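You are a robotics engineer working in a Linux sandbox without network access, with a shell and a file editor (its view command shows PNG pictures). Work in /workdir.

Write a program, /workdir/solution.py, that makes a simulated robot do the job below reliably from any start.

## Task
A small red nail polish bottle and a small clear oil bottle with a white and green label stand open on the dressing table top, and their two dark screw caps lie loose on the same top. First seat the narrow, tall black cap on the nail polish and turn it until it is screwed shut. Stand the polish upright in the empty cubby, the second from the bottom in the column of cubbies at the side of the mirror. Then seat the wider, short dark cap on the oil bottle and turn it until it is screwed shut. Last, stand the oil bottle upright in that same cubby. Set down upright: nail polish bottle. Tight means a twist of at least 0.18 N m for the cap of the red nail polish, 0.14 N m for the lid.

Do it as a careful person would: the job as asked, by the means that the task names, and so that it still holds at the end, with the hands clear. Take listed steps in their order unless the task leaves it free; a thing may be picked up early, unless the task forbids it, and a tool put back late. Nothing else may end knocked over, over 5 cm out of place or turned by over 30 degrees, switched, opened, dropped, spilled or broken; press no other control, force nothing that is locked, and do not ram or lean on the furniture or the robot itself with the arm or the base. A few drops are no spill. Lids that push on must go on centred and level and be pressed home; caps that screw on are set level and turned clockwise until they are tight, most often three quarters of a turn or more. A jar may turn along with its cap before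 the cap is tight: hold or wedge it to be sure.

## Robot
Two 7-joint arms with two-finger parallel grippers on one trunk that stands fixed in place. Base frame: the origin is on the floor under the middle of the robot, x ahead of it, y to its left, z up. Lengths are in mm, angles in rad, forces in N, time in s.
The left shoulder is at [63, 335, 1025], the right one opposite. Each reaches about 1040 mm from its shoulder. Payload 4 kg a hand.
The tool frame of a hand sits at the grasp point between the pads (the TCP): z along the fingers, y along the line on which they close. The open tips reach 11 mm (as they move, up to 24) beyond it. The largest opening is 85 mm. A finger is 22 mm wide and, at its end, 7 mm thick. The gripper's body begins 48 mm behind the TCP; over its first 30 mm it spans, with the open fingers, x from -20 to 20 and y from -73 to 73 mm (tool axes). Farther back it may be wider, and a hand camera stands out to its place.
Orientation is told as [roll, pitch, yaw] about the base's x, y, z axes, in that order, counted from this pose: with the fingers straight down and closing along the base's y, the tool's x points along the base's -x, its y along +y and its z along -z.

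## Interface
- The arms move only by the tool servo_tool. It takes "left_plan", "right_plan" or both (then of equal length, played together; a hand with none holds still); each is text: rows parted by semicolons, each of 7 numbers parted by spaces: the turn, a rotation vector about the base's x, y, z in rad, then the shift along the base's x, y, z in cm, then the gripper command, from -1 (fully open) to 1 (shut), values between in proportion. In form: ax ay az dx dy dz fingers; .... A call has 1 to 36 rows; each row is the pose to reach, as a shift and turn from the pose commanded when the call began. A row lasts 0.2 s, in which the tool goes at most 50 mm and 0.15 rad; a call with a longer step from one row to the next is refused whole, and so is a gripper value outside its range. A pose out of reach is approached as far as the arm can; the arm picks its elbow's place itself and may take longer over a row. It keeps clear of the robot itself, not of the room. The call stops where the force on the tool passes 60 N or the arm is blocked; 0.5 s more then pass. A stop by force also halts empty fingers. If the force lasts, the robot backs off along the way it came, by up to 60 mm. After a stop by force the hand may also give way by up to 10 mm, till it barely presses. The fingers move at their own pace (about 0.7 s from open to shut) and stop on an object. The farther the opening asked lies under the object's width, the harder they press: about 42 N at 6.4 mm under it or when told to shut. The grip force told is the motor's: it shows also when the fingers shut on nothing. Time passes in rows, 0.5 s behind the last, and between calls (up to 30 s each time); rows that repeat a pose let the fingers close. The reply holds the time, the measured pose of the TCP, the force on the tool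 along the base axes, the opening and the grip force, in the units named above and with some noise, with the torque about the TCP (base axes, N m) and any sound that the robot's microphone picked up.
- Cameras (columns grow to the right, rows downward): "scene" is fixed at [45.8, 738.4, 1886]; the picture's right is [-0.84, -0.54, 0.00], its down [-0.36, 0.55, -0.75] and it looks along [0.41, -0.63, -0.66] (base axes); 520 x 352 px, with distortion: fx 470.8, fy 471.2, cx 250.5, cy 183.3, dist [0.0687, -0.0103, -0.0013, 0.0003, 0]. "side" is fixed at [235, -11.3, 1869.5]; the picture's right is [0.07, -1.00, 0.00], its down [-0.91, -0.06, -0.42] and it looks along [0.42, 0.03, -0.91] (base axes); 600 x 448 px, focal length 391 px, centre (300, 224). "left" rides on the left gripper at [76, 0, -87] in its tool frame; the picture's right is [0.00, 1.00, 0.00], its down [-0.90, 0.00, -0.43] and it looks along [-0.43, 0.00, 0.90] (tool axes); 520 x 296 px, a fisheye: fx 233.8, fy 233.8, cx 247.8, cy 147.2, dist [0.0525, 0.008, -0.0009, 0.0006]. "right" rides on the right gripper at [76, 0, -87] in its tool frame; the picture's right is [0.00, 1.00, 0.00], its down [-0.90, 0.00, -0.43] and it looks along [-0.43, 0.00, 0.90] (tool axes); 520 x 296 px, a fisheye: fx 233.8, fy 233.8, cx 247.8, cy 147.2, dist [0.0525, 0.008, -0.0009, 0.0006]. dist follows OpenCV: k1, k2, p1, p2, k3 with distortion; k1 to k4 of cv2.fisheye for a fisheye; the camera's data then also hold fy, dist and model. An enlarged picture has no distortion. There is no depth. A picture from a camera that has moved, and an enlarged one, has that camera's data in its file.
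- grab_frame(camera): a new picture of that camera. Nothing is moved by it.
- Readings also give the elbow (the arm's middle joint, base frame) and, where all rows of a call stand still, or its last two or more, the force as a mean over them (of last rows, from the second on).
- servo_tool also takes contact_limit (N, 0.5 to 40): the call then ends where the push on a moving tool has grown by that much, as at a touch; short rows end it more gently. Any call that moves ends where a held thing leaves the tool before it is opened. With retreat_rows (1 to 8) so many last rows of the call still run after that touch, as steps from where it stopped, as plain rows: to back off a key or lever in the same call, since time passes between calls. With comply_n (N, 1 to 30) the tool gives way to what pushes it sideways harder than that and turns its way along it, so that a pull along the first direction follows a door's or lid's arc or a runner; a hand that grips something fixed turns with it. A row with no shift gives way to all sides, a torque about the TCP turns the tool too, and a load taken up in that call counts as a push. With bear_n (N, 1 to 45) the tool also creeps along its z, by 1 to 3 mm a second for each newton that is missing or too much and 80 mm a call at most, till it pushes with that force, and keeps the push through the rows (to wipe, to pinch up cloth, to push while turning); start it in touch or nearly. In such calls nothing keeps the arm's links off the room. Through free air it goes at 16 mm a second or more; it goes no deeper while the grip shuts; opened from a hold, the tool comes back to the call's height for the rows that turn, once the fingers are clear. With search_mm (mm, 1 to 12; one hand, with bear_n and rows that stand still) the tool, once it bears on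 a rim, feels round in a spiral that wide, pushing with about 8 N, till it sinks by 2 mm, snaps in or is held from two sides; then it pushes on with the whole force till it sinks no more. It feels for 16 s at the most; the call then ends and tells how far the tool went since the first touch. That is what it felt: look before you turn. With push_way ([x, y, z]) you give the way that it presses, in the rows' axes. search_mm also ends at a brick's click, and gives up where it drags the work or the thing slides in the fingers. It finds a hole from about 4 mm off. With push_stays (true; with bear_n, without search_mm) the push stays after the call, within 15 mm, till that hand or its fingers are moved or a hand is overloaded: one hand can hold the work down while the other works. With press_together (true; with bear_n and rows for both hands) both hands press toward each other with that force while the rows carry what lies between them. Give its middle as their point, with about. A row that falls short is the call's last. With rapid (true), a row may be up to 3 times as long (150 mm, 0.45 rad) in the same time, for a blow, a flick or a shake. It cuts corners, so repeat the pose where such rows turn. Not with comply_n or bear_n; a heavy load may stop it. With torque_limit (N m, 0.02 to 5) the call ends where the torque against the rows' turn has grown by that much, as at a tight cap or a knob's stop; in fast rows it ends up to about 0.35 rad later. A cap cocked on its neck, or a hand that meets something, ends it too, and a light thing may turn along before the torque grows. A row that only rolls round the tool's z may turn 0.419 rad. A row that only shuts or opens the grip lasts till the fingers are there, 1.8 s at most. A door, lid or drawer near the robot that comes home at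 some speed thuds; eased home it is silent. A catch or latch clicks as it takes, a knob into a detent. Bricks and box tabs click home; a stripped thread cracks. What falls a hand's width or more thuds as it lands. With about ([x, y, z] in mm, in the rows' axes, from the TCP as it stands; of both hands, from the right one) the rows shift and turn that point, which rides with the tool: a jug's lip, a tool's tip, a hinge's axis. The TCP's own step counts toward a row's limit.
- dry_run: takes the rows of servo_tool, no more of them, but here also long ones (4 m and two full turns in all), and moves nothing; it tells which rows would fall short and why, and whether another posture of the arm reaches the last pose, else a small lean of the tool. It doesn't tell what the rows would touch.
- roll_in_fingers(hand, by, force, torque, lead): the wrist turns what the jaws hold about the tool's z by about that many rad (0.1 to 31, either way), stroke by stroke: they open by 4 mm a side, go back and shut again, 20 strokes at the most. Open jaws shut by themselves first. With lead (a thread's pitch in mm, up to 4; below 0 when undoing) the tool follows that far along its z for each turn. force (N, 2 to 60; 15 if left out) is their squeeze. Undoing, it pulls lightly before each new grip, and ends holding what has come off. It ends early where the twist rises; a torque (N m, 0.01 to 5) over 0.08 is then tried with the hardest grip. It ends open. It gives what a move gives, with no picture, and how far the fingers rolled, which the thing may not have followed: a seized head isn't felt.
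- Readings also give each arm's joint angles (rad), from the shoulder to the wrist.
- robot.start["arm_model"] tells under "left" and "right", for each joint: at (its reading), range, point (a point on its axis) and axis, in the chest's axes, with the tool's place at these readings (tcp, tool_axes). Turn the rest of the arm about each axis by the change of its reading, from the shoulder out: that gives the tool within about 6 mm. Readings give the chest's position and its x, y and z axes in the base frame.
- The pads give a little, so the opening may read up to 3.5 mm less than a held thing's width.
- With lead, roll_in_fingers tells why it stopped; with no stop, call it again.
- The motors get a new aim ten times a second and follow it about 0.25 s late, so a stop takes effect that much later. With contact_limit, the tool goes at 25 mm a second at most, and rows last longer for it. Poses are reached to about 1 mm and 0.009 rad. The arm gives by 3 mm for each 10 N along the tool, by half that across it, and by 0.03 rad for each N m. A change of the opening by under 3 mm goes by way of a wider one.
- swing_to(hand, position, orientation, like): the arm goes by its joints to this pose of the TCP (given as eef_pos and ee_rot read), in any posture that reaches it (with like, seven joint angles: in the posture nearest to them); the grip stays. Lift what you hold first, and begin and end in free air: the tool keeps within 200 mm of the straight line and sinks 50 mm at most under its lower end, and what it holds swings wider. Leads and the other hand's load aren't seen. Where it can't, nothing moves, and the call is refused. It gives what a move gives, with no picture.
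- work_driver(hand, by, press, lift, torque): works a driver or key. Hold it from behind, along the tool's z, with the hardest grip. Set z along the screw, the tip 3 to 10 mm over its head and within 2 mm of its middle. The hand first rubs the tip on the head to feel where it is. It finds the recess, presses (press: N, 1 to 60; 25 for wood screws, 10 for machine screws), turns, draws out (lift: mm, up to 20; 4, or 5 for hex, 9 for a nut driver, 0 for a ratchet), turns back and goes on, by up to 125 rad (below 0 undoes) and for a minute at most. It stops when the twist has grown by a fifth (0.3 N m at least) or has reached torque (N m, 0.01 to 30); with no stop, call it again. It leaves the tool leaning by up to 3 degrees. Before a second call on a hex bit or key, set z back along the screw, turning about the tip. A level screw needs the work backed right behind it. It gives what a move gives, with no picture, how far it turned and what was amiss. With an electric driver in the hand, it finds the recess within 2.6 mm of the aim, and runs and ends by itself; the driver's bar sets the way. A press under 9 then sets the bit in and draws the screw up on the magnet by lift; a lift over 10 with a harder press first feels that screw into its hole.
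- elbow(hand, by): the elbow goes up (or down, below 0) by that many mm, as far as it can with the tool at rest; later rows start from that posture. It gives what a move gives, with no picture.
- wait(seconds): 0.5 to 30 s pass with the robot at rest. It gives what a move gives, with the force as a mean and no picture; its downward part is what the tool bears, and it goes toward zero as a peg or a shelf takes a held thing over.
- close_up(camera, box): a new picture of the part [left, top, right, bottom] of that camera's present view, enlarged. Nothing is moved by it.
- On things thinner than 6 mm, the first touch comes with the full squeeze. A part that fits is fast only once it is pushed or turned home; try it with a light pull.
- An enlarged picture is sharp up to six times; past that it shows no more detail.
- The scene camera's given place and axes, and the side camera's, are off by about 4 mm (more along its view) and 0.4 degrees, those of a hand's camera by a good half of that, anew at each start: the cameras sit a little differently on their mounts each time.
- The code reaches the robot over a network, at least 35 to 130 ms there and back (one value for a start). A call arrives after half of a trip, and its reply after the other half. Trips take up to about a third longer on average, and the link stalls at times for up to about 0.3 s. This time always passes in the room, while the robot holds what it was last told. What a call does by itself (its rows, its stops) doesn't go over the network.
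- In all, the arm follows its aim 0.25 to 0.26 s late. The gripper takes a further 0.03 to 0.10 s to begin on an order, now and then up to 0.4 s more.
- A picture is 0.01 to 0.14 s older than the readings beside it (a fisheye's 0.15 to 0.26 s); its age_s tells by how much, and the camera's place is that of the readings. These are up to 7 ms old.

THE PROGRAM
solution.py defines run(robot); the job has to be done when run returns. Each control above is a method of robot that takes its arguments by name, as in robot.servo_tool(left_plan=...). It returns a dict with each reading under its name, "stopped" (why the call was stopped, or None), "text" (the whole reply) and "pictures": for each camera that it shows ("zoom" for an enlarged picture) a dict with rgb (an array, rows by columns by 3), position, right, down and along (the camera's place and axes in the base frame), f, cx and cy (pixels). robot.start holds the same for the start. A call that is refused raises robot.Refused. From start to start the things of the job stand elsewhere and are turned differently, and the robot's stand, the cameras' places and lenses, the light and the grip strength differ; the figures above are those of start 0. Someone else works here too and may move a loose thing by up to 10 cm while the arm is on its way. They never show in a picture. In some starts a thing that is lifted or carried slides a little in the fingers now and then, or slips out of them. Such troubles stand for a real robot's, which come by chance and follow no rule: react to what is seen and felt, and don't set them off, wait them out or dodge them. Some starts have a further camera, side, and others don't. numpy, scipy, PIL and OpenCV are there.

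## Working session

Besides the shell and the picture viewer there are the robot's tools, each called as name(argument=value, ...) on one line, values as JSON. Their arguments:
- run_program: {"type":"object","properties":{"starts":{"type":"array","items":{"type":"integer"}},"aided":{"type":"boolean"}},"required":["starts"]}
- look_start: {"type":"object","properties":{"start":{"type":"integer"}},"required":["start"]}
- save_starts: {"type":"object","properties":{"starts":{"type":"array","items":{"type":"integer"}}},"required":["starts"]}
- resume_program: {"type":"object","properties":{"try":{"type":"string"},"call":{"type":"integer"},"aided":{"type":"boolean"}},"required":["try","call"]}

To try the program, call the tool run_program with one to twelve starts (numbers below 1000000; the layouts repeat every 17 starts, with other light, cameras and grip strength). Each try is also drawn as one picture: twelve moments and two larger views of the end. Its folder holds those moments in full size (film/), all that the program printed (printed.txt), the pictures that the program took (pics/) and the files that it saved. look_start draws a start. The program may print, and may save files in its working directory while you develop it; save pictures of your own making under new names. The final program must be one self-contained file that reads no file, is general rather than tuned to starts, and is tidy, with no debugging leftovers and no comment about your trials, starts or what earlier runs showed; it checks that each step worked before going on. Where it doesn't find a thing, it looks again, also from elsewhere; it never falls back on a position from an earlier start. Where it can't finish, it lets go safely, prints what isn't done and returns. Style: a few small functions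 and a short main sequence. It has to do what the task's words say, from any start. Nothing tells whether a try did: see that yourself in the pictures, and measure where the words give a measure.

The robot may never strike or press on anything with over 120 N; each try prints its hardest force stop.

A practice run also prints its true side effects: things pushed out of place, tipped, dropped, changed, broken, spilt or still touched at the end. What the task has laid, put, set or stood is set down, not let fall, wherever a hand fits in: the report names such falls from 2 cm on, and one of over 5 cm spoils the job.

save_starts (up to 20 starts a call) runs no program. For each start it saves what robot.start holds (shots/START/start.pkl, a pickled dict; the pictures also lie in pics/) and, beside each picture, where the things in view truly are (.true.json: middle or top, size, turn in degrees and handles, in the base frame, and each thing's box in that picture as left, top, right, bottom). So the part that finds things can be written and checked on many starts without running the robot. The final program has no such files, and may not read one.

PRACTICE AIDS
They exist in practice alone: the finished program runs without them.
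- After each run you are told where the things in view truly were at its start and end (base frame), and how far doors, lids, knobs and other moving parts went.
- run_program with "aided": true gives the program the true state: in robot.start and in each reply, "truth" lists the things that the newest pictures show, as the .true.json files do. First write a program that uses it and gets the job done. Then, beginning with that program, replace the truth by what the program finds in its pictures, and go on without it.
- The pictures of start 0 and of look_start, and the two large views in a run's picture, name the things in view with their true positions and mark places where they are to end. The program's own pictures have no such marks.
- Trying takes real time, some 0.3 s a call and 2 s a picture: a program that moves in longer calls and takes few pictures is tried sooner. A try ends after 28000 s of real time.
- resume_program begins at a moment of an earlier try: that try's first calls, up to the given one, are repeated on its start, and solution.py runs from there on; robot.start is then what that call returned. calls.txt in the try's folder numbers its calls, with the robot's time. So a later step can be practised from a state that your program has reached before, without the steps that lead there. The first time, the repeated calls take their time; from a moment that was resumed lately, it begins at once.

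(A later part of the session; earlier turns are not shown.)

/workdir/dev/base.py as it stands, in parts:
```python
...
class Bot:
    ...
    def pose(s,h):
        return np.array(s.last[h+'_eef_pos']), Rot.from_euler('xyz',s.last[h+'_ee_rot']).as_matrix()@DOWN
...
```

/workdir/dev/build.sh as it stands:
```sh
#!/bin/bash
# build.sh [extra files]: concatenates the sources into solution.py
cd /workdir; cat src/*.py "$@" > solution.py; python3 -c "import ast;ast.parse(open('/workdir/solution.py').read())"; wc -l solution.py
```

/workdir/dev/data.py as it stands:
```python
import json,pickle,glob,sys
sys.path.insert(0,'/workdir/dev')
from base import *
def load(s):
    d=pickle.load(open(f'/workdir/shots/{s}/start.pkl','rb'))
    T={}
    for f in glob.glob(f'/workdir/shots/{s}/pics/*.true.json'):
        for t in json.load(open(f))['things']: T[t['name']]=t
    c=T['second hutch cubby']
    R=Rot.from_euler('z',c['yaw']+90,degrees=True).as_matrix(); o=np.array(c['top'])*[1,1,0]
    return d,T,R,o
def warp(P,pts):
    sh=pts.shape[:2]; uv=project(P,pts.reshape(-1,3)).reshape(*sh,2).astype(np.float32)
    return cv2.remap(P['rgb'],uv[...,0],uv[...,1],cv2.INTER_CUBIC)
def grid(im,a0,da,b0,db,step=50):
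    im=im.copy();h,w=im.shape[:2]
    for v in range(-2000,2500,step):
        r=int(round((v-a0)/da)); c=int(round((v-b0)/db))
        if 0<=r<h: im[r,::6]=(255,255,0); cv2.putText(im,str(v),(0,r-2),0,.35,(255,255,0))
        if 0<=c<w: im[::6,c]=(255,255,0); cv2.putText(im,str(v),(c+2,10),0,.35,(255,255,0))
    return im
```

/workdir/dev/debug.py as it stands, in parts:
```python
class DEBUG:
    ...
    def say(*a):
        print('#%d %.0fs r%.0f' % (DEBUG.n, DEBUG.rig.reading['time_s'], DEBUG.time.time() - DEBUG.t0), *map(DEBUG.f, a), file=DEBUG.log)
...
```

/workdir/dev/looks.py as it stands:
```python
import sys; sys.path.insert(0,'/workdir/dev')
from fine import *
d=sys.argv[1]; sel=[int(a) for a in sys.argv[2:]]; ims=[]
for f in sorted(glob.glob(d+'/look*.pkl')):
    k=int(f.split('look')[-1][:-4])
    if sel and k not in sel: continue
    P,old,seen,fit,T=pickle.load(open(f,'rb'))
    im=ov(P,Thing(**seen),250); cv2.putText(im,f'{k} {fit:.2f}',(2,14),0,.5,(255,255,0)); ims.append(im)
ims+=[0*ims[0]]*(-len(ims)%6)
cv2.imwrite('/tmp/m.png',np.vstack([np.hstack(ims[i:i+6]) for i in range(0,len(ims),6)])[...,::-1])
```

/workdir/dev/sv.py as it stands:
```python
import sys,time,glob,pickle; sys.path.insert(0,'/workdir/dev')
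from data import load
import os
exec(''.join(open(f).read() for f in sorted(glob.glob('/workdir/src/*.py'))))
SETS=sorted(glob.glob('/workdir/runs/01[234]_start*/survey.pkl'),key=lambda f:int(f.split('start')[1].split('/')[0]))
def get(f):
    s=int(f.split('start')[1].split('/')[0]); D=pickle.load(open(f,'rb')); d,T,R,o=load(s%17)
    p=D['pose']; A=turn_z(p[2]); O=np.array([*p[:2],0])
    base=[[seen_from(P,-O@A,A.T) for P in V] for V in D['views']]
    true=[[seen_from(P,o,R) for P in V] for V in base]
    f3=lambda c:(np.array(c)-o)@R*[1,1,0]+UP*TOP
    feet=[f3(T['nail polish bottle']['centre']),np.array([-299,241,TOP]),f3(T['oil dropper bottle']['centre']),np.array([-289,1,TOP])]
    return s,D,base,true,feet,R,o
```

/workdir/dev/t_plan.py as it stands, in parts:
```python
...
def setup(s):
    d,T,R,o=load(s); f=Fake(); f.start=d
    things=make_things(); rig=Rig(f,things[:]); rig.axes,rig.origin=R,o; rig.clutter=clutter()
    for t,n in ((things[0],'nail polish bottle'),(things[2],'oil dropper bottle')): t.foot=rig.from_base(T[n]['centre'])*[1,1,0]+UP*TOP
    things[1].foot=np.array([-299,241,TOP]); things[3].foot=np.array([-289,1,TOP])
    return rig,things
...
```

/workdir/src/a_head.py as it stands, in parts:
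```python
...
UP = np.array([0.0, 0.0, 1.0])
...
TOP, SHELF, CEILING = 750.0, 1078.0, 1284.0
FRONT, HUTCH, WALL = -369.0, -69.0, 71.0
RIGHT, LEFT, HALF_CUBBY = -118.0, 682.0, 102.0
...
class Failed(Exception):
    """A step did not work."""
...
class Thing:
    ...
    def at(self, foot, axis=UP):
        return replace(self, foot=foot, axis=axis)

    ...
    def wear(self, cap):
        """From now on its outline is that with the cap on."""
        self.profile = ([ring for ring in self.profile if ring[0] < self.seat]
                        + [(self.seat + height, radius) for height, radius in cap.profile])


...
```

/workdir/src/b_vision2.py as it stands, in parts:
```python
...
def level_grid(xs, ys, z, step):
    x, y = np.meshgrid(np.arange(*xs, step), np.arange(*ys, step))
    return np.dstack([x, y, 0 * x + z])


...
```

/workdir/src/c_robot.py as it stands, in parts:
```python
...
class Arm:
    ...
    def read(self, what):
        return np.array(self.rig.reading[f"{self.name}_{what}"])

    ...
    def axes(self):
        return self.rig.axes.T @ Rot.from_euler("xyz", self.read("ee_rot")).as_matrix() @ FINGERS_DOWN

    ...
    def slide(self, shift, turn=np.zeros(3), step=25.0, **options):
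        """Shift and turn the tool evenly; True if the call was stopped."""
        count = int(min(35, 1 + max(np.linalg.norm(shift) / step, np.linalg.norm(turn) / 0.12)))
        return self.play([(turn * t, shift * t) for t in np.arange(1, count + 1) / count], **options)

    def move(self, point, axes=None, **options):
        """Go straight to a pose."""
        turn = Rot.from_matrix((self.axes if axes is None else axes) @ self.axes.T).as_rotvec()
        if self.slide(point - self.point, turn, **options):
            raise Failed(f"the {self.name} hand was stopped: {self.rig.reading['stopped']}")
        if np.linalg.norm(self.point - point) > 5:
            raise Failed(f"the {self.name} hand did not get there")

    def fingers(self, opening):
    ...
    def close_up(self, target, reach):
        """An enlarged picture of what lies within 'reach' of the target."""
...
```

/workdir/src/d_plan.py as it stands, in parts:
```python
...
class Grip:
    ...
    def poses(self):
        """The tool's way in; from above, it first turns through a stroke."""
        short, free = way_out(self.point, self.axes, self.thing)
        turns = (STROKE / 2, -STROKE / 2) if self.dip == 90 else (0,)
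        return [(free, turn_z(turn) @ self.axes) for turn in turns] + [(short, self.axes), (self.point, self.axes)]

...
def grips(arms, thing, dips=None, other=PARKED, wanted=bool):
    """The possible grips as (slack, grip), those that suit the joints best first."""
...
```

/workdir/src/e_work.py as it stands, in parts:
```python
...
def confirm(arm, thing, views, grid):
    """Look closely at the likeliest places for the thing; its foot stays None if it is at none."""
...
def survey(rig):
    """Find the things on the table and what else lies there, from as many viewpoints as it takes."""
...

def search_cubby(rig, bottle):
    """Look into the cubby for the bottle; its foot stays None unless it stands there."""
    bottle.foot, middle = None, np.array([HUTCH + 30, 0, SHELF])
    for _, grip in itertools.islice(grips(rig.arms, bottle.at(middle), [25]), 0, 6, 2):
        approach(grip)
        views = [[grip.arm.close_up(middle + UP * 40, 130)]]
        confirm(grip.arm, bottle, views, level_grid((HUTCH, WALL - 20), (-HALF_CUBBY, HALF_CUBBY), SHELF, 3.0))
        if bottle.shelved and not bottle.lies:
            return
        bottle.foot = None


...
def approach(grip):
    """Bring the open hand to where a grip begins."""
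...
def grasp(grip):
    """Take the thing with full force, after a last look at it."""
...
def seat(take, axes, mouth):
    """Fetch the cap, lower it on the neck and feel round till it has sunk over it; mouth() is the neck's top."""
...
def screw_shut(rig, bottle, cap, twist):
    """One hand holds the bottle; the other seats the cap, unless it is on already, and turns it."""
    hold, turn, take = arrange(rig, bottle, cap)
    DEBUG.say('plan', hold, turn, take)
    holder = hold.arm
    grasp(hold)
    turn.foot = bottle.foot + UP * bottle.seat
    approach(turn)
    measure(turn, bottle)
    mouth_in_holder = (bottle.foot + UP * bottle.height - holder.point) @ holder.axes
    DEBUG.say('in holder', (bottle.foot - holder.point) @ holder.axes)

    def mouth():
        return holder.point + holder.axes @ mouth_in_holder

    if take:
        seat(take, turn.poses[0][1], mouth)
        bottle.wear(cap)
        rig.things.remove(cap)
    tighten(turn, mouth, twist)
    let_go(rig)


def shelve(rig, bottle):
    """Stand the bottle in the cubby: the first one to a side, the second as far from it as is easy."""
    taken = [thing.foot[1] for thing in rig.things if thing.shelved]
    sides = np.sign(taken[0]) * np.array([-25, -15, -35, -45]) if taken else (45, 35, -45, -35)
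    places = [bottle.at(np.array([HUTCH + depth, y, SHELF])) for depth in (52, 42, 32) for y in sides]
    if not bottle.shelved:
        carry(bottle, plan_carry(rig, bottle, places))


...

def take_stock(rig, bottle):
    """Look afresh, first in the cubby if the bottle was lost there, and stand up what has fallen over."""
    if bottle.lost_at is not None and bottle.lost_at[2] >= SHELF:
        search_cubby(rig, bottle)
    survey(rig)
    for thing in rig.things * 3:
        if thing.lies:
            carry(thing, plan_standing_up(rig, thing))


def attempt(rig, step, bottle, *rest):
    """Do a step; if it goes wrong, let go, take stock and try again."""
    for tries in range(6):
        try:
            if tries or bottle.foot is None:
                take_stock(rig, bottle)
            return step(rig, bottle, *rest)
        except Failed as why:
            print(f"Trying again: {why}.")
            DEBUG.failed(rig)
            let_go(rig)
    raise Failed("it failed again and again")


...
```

```bash
cd /workdir && grep look runs/018_start12/log.txt | sed -n 5,20p | cut -c1-160; cat dev/fine.py; python3 dev/looks.py runs/018_start12 7 8 9 10 11 12 13; grep -h "offset\|seat " runs/018_start*/log.txt | cut -c1-70 | awk '{printf "%s %s %s %s %s %s %s| ", $4,$5,$6,$7,$8,$9,""; if ($4=="seat") print ""}'
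```

```text
#29 73s r131 look4 right tall cap 0.789 [-299.4, 246.8, 750.0] moved [-1.2, 4.0] err [1.08, -0.23] 764.000 0
#32 76s r135 look5 right tall cap 0.794 [-299.4, 246.4, 750.0] moved [0.0, -0.4] err [1.08, -0.63] 764.000 0
#42 94s r157 look6 right tall cap 0.844 [-281.2, 106.6, 750.0] moved [2.8, -0.4] err [2.17, -0.44] 764.000 0
#56 132s r194 look7 left nail polish 0.840 [-236.8, -28.0, 750.0] moved [-2.8, 1.6] err [-1.65, 0.68] 769.000 0
#59 135s r197 look8 left nail polish 0.834 [-236.8, -27.2, 750.0] moved [0.0, 0.8] err [-1.65, 1.48] 769.000 0
#68 148s r214 look9 right nail polish 0.653 [-233.66, -30.4, 750.0] moved [4.0, -3.2] err [3.61, -2.43] 770.000 0
#71 152s r222 look10 right nail polish 0.605 [-237.66, -28.8, 750.0] moved [-4.0, 1.6] err [-0.39, -0.83] 770.000 0
#75 159s r231 look11 right tall cap 0.758 [-282.0, 106.6, 750.0] moved [-0.8, 0.0] err [1.37, -0.44] 764.000 0
#78 164s r238 look12 right tall cap 0.708 [-281.6, 106.6, 750.0] moved [0.4, 0.0] err [1.77, -0.44] 764.000 0
#81 167s r243 look13 right tall cap 0.777 [-281.8, 106.4, 750.0] moved [0.0, 0.0] err [1.57, -0.64] 764.000 0
#123 258s r357 look14 right nail polish 0.748 [-235.0, -31.0, 750.0] moved [0.0, 4.0] err [0.46, 0.02] 769.000 0
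#125 260s r361 look15 right oil bottle 0.585 [-140.8, 252.6, 750.0] moved [1.2, -0.4] err [-1.28, -2.6] 790.000 0
#127 263s r365 look16 right short cap 0.749 [-287.4, 5.6, 750.0] moved [1.6, 1.6] err [1.03, -2.36] 759.000 0
#137 290s r387 look17 left nail polish 0.694 [-236.6, -30.6, 750.0] moved [-1.6, 0.4] err [-1.14, 0.42] 769.000 0
#140 293s r390 look18 left nail polish 0.675 [-236.2, -29.8, 750.0] moved [0.4, 0.8] err [-0.74, 1.22] 769.000 0
#148 306s r405 look19 right nail polish 0.513 [-233.19, -32.6, 750.0] moved [4.0, -2.8] err [4.39, -2.29] 770.000 0
import sys; sys.path.insert(0,'/workdir/dev')
from sv import *
def ov(P,t,size=380):
    m=t.foot+t.middle; ray=m-P['position']; a=t.axis; s=unit(np.cross(a,ray)); F=np.array([np.cross(s,a),s,a])
    px=project(P,m+outline(t,-unit(ray)@a)[0]@F)
    im=(255*(P['rgb']/255.)**.55).astype(np.uint8); c=px.mean(0); r=np.ptp(px,axis=0).max()*.75
    k=size/(2*r); im=cv2.warpAffine(im,np.array([[k,0,size/2-k*c[0]],[0,k,size/2-k*c[1]]]),(size,size),flags=cv2.INTER_CUBIC)
    for u,v in (px-c)*k+size/2: cv2.circle(im,(int(round(u)),int(round(v))),1,(0,255,255),-1)
    return im
offset [-3.22, -1.21]    | offset [-0.8, -0.8]    | seat 2.500 [0.17, -0.8, -5.19] 0.014 | 
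offset [0.32, 2.26]    | offset [0.85, 2.28]    | seat 2.500 [-0.21, -0.1, -11.04] 0.359 | 
offset [-1.77, -1.07]    | offset [-1.0, -1.41]    | seat 2.500 [0.35, -0.28, -4.99] 0.107 | 
offset [2.84, -0.28]    | offset [3.64, 0.49]    | seat 2.500 [0.04, -0.43, -11.17] 0.428 | 
offset [-2.83, -1.13]    | offset [0.28, 0.0]    | seat 2.500 [-2.44, -0.8, -4.8] 0.103 | 
offset [-3.11, -0.57]    | offset [-0.13, -2.03]    | offset [1.06, -1.76]    | seat 2.500 [-0.66, -0.28, -14.6] -0.027 | 
offset [0.56, 1.31]    | offset [2.45, 1.41]    | seat 2.500 [-0.34, -1.13, -4.41] -0.011 | 
offset [1.7, 1.42]    | offset [2.25, 0.65]    | seat 2.500 [0.25, -0.24, -11.07] 0.326 | 
offset [-2.0, -2.0]    | offset [-0.17, -1.71]    | seat 2.500 [0.65, -0.95, -4.91] 0.192 | 
offset [-0.8, -2.01]    | offset [-0.32, -1.12]    | seat 2.500 [0.25, 1.53, -11.1] 0.300 | 
offset [-5.06, 0.4]    | offset [-3.84, 0.4]    | seat 2.500 [-0.49, 0.33, -4.98] 0.221 | 
offset [-4.17, 0.34]    | offset [-3.58, 0.54]    | seat 2.500 [0.14, 0.27, -10.81] -0.011 | 
offset [-2.65, 2.18]    | offset [0.27, 1.79]    | seat 2.500 [-1.54, -0.01, -4.82] -0.022 | 
offset [-0.8, 1.38]    | offset [-0.32, 1.12]    | seat 2.500 [0.31, -0.09, -10.7] 0.100 | 
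offset [1.73, -0.99]    | offset [1.72, -0.99]    | seat 2.500 [0.89, -1.26, -5.3] -0.483 | 
offset [2.82, 3.68]    | offset [3.78, 2.5]    | seat 2.500 [-0.39, 0.15, -10.7] 0.098 | 
```

View /tmp/m.png

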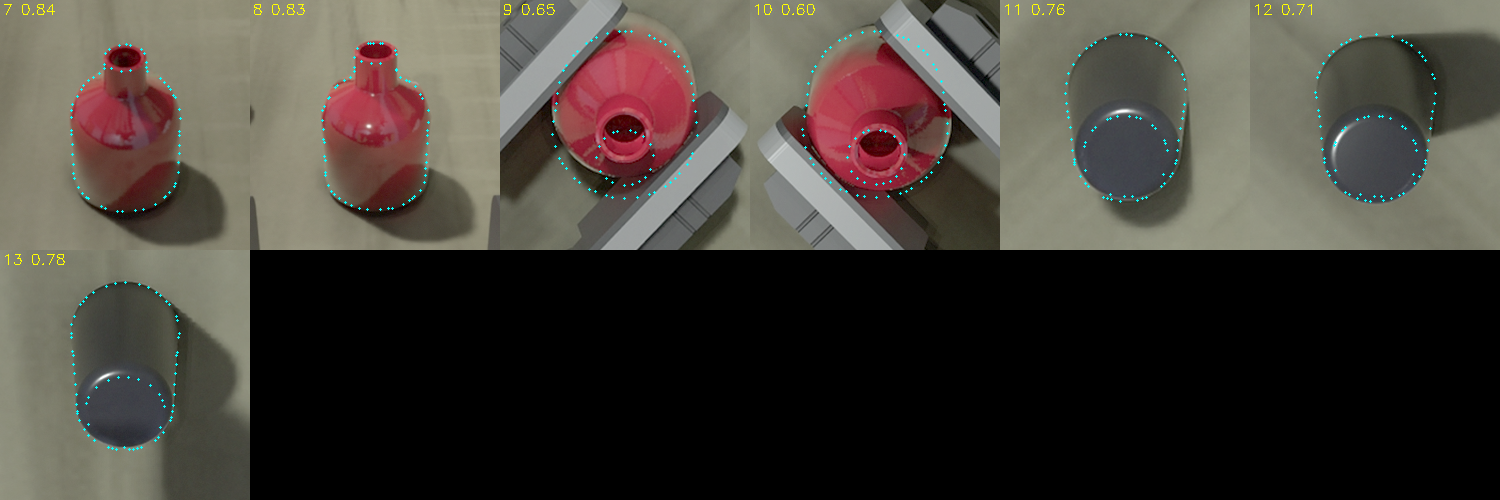

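```bash
cd /workdir && python3 - <<'E'
def rep(p,a,b):
    s=open(p).read(); assert s.count(a)==1,(p,a,s.count(a)); open(p,'w').write(s.replace(a,b))
rep('src/c_robot.py','''        """Go straight to a pose."""
        turn = Rot.from_matrix((self.axes if axes is None else axes) @ self.axes.T).as_rotvec()
        if self.slide(point - self.point, turn, **options):
            raise Failed(f"the {self.name} hand was stopped: {self.rig.reading['stopped']}")
        if np.linalg.norm(self.point - point) > 5:
            raise Failed(f"the {self.name} hand did not get there")
''','''        """Go straight to a pose, and make up for it if the hand ends beside it."""
        for tolerance in (2, 3, 5):
            turn = Rot.from_matrix((self.axes if axes is None else axes) @ self.axes.T).as_rotvec()
            if self.slide(point - self.point, turn, **options):
                raise Failed(f"the {self.name} hand was stopped: {self.rig.reading['stopped']}")
            if np.linalg.norm(self.point - point) < tolerance:
                return
            DEBUG.say('   off', self.name, self.point - point)
        raise Failed(f"the {self.name} hand did not get there")

    def rider(self, point):
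        """A function that tells where a point is that moves with the hand from now on."""
        local = (point - self.point) @ self.axes
        return lambda: self.point + self.axes @ local
''')
rep('src/e_work.py','''    mouth_in_holder = (bottle.foot + UP * bottle.height - holder.point) @ holder.axes
    DEBUG.say('in holder', (bottle.foot - holder.point) @ holder.axes)

    def mouth():
        return holder.point + holder.axes @ mouth_in_holder

    if take:
        seat(take, turn.poses[0][1], mouth)
        bottle.wear(cap)
        rig.things.remove(cap)
''','''    mouth = hold.arm.rider(bottle.foot + UP * bottle.height)
    DEBUG.say('in holder', (bottle.foot - hold.arm.point) @ hold.arm.axes)
    if take:
        seat(take, turn.poses[0][1], mouth)
        mouth = hold.arm.rider(turn.arm.point)
        bottle.wear(cap)
        rig.things.remove(cap)
''')
rep('src/e_work.py','''    holder = hold.arm
    grasp(hold)''','''    grasp(hold)''')
rep('src/e_work.py','''    """Look into the cubby for the bottle; its foot stays None unless it stands there."""
    bottle.foot, middle = None, np.array([HUTCH + 30, 0, SHELF])
    for _, grip in itertools.islice(grips(rig.arms, bottle.at(middle), [25]), 0, 6, 2):
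        approach(grip)
        views = [[grip.arm.close_up(middle + UP * 40, 130)]]
        confirm(grip.arm, bottle, views, level_grid((HUTCH, WALL - 20), (-HALF_CUBBY, HALF_CUBBY), SHELF, 3.0))
        if bottle.shelved and not bottle.lies:
            return
        bottle.foot = None
''','''    """Look for the bottle in the cubby, from where a hand would reach for a thing in front of it."""
    bottle.foot, front = None, bottle.at(np.array([HUTCH - 20, 0, SHELF]))
    for _, grip in itertools.islice(grips(rig.arms, front, [25], wanted=lambda grip: abs(grip.heading) < 40), 4):
        approach(grip)
        views = [[grip.arm.close_up(np.array([0, 0, SHELF + 40]), 130)]]
        confirm(grip.arm, bottle, views, level_grid((HUTCH, WALL - 20), (-HALF_CUBBY, HALF_CUBBY), SHELF, 3.0))
        if bottle.shelved:
            return
''')
rep('src/e_work.py','''        search_cubby(rig, bottle)
        if not bottle.shelved:
            raise Failed(f"the {bottle.name} does not stand in the cubby")
''','''        shelve(rig, bottle)
        bottle.lost_at = bottle.foot
        search_cubby(rig, bottle)
        if bottle.lies or not bottle.shelved:
            raise Failed(f"the {bottle.name} does not stand in the cubby")
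''')
rep('src/e_work.py','''def take_stock(rig, bottle):
    """Look afresh, first in the cubby if the bottle was lost there, and stand up what has fallen over."""
    if bottle.lost_at is not None and bottle.lost_at[2] >= SHELF:
        search_cubby(rig, bottle)
    survey(rig)
''','''def take_stock(rig):
    """Look afresh, first in the cubby for what was lost there, and stand up what has fallen over."""
    for thing in rig.things:
        if thing.lost_at is not None and thing.lost_at[2] >= SHELF:
            search_cubby(rig, thing)
    survey(rig)
''')
rep('src/e_work.py','''def attempt(rig, step, bottle, *rest):''','''def attempt(rig, step, *arguments):''')
rep('src/e_work.py','''            if tries or bottle.foot is None:
                take_stock(rig, bottle)
            return step(rig, bottle, *rest)''','''            if tries or any(thing.foot is None for thing in rig.things):
                take_stock(rig)
            return step(rig, *arguments)''')
E
cat > /tmp/t.py <<'E'
import sys; sys.path.insert(0,'/workdir/dev')
from t_plan import *
for s in range(17):
    rig,things=setup(s); p,_,o,_=things; p.wear(things[1]); o.wear(things[3]); rig.things=[p,o]
    p.foot=np.array([-17,45,SHELF]); o.foot=np.array([-27,-15,SHELF])
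    out=[]
    for b in (p,o):
        front=b.at(np.array([HUTCH-20,0,SHELF]))
        out.append([f'{g.arm.name[0]}{g.heading}b{g.bend}s{r:.1f}' for r,g in itertools.islice(grips(rig.arms, front, [25], wanted=lambda grip: abs(grip.heading) < 40),4)])
    print(s,*out)
E
python3 /tmp/t.py; grep -h "FAILED\|moved" runs/018_start*/log.txt | grep -v "not found\|does not stand" | awk '{ if ($0 ~ /FAILED/) print }'; grep -v look runs/018_start5/log.txt | head -20 | cut -c1-150
```

```text
0 ['r15b-1s0.0', 'l0b1s1.0', 'r-30b1s1.0', 'r30b-1s0.7'] ['l0b1s1.0', 'r-30b1s1.0', 'r-15b1s1.0', 'r-15b-1s1.0']
1 ['r15b1s1.0', 'l-15b1s1.0', 'r30b-1s1.0', 'l30b1s1.0'] ['r15b1s1.0', 'l-15b1s1.0', 'l30b1s1.0', 'r30b-1s1.0']
2 ['l-30b1s1.0', 'r15b1s1.0', 'r0b1s1.0', 'r15b-1s1.0'] ['l-30b1s1.0', 'r15b1s1.0', 'r0b1s1.0', 'l30b1s1.0']
3 ['r15b1s1.0', 'l-15b1s1.0', 'r30b-1s1.0', 'l30b1s1.0'] ['r15b1s1.0', 'l-15b1s1.0', 'l30b1s1.0', 'r30b-1s1.0']
4 ['l-30b1s1.0', 'r15b1s1.0', 'r0b1s1.0', 'r15b-1s1.0'] ['l-30b1s1.0', 'r15b1s1.0', 'r0b1s1.0', 'l30b1s1.0']
5 ['l0b1s1.0', 'l-15b1s1.0', 'r-30b-1s1.0', 'r-15b-1s1.0'] ['l-15b1s1.0', 'l0b1s1.0', 'r-30b-1s1.0', 'r-30b1s1.0']
6 ['l-30b1s1.0', 'r15b1s1.0', 'l0b-1s0.9', 'l-15b-1s1.0'] ['l-30b1s1.0', 'r15b1s1.0', 'r30b-1s1.0', 'l-15b-1s1.0']
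7 ['l-30b1s1.0', 'r15b1s1.0', 'r0b1s1.0', 'r15b-1s1.0'] ['l-30b1s1.0', 'r15b1s1.0', 'r0b1s1.0', 'l30b1s1.0']
8 ['r-30b-1s1.0', 'r-30b1s1.0', 'r-15b-1s1.0', 'r30b-1s0.6'] ['r-30b-1s1.0', 'r-30b1s1.0', 'r-15b-1s1.0', 'r30b-1s0.9']
9 ['l0b1s1.0', 'r-30b1s1.0', 'r-15b-1s1.0', 'r-30b-1s1.0'] ['l0b1s1.0', 'r-30b1s1.0', 'r-15b-1s1.0', 'r-30b-1s1.0']
10 ['l-15b1s1.0', 'r15b1s1.0', 'r30b1s1.0', 'r30b-1s1.0'] ['l-15b1s1.0', 'r30b1s1.0', 'r15b1s1.0', 'l-30b1s1.0']
11 ['r-30b1s1.0', 'l-15b1s1.0', 'r-15b1s1.0', 'r-15b-1s1.0'] ['r-30b1s1.0', 'l-15b1s1.0', 'r-15b1s1.0', 'l0b1s1.0']
12 ['l0b-1s0.7', 'l15b-1s0.7', 'l-30b-1s1.0', 'l30b-1s1.0'] ['l-30b-1s1.0', 'l0b-1s0.5', 'l15b-1s0.5', 'l-30b1s1.0']
13 ['l-30b1s1.0', 'r15b1s1.0', 'r0b1s1.0', 'r15b-1s1.0'] ['l-30b1s1.0', 'r15b1s1.0', 'r0b1s1.0', 'l30b1s1.0']
14 ['l-30b1s1.0', 'r0b1s1.0', 'r15b1s1.0', 'r15b-1s1.0'] ['l-30b1s1.0', 'r15b1s1.0', 'r0b1s1.0', 'l30b1s1.0']
15 ['r15b1s1.0', 'l-15b1s1.0', 'r30b-1s1.0', 'l30b1s1.0'] ['r15b1s1.0', 'l-15b1s1.0', 'l30b1s1.0', 'r30b-1s1.0']
16 ['l-30b1s1.0', 'r15b1s1.0', 'r0b1s1.0', 'r15b-1s1.0'] ['l-30b1s1.0', 'r15b1s1.0', 'r0b1s1.0', 'l30b1s1.0']
#98 212s r307 FAILED the right hand did not get there ['screw_shut', 'tighten', 'regrip', 'move']
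#14 28s r42 likely nail polish [0.0, 0.0, 1.0] [-286.0, 202.0, 750.0] 0.702 0.702
#16 31s r51 likely tall cap [0.0, 0.0, 1.0] [-298.0, 241.0, 750.0] 0.532 0.532
#18 34s r56 likely oil bottle [0.0, 0.0, 1.0] [-286.0, -56.0, 750.0] 0.470 0.470
#20 36s r63 likely short cap [0.0, 0.0, 1.0] [-289.0, 1.0, 750.0] 0.619 0.619
#22 39s r155 carry tall cap <right [-300.  243.] h-75 d60 b1> <right [-214.  317.] h-30 d60 b1>
#37 97s r203 touch True 0.918
#42 102s r305 plan <left [-292.  204.] h-75 d22 b-1> <right [-292.  204.] h-75 d90 b1> <right [-213.  317.] h30 d90 b1>
#63 170s r365 offset [-5.06, 0.4]
#63 170s r365 in holder [-16.41, -1.15, 20.45]
#70 186s r385 offset [-3.84, 0.4]
#75 193s r393 in hand [-0.7, 0.4, -37.1]
#79 202s r404 touch True 0.295
#80 220s r429 seat 2.500 [-0.49, 0.33, -4.98] 0.221 None
#84 227s r439 stroke False [-2.66, -2.53] -0.473 [0.07, 0.12, 0.01] 16.5
#88 237s r453 stroke False [-3.32, -3.15] -1.073 [0.02, 0.1, 0.02] 17.4
#92 248s r465 stroke True [-2.11, -4.28] -0.173 [0.02, 0.0, -0.12] 16.5
#102 260s r481 twist 0.173 [1.0, -0.1, -0.7] 33.5
#109 267s r489 twist 0.217 [0.7, -1.3, -0.5] 34.1
#116 274s r497 twist 0.278 [-0.4, -1.5, 0.2] 34.0
#122 283s r504 done screw the nail polish shut
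```

```bash
cd /workdir && dev/build.sh dev/debug.py; cat > dev/rep.py <<'E'
import sys,glob,re,os
for d in sorted(glob.glob(f'/workdir/runs/{sys.argv[1]}_start*'),key=lambda d:int(d.split('start')[-1])):
    L=open(d+'/log.txt').read().splitlines(); s=int(d.split('start')[-1])
    fits={}
    for l in L:
        m=re.search(r'look\d+ \w+ (\w+ \w+) ([\d.-]+)',l)
        if m: fits.setdefault(m[1],[]).append(float(m[2]))
    tw=[float(L[i-1].split()[4]) for i,l in enumerate(L) if 'done screw' in l and 'twist' in L[i-1]]
    seats=[re.search(r'seat ([\d.]+) \[(.*?)\]',l) for l in L if ' seat ' in l]
    print(s,f'(L{s%17})',L[-1].split()[:3],'twist',tw,'minfit',[f'{min(v):.2f}' for k,v in sorted(fits.items())],'seat',[m[2] for m in seats],'carries',sum(' carry ' in l for l in L),'off',sum('   off' in l for l in L),'strokes',sum(' stroke ' in l for l in L))
    for l in L:
        if 'FAILED' in l or 'stopped:' in l or 'refused' in l: print('     ',l[:210])
E
python3 dev/rep.py 018 | grep -v FAILED
```

```text
1228 solution.py
5 (L5) ['#598', '1011s', 'r1329'] twist [0.278, 0.217] minfit ['0.00', '0.56', '0.69', '0.53'] seat ['-0.49, 0.33, -4.98', '0.14, 0.27, -10.81'] carries 4 off 0 strokes 6
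8 (L8) ['#612', '982s', 'r1199'] twist [0.272, 0.225] minfit ['0.00', '0.50', '0.70', '0.63'] seat ['-1.54, -0.01, -4.82', '0.31, -0.09, -10.7'] carries 4 off 0 strokes 6
      #127 231s r315    refused: swing_to was refused: it found no way there; nothing moved
9 (L9) ['#267', '526s', 'r683'] twist [0.277, 0.215] minfit ['0.68', '0.54', '0.69', '0.70'] seat ['0.89, -1.26, -5.3', '-0.39, 0.15, -10.7'] carries 3 off 0 strokes 6
10 (L10) ['#606', '1015s', 'r1181'] twist [0.262, 0.227] minfit ['0.00', '0.57', '0.72', '0.68'] seat ['0.17, -0.8, -5.19', '-0.21, -0.1, -11.04'] carries 4 off 0 strokes 6
11 (L11) ['#547', '877s', 'r1030'] twist [0.263, 0.208] minfit ['0.00', '0.53', '0.68', '0.71'] seat ['0.35, -0.28, -4.99', '0.04, -0.43, -11.17'] carries 2 off 0 strokes 6
12 (L12) ['#659', '1097s', 'r1312'] twist [0.257, 0.215] minfit ['0.04', '0.40', '0.68', '0.71'] seat ['-2.44, -0.8, -4.8', '-0.66, -0.28, -14.6'] carries 4 off 0 strokes 6
13 (L13) ['#244', '429s', 'r578'] twist [0.262, 0.225] minfit ['0.60', '0.51', '0.67', '0.66'] seat ['-0.34, -1.13, -4.41', '0.25, -0.24, -11.07'] carries 3 off 0 strokes 6
14 (L14) ['#536', '845s', 'r1034'] twist [0.272, 0.215] minfit ['0.00', '0.49', '0.57', '0.63'] seat ['0.65, -0.95, -4.91', '0.25, 1.53, -11.1'] carries 2 off 0 strokes 6
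```

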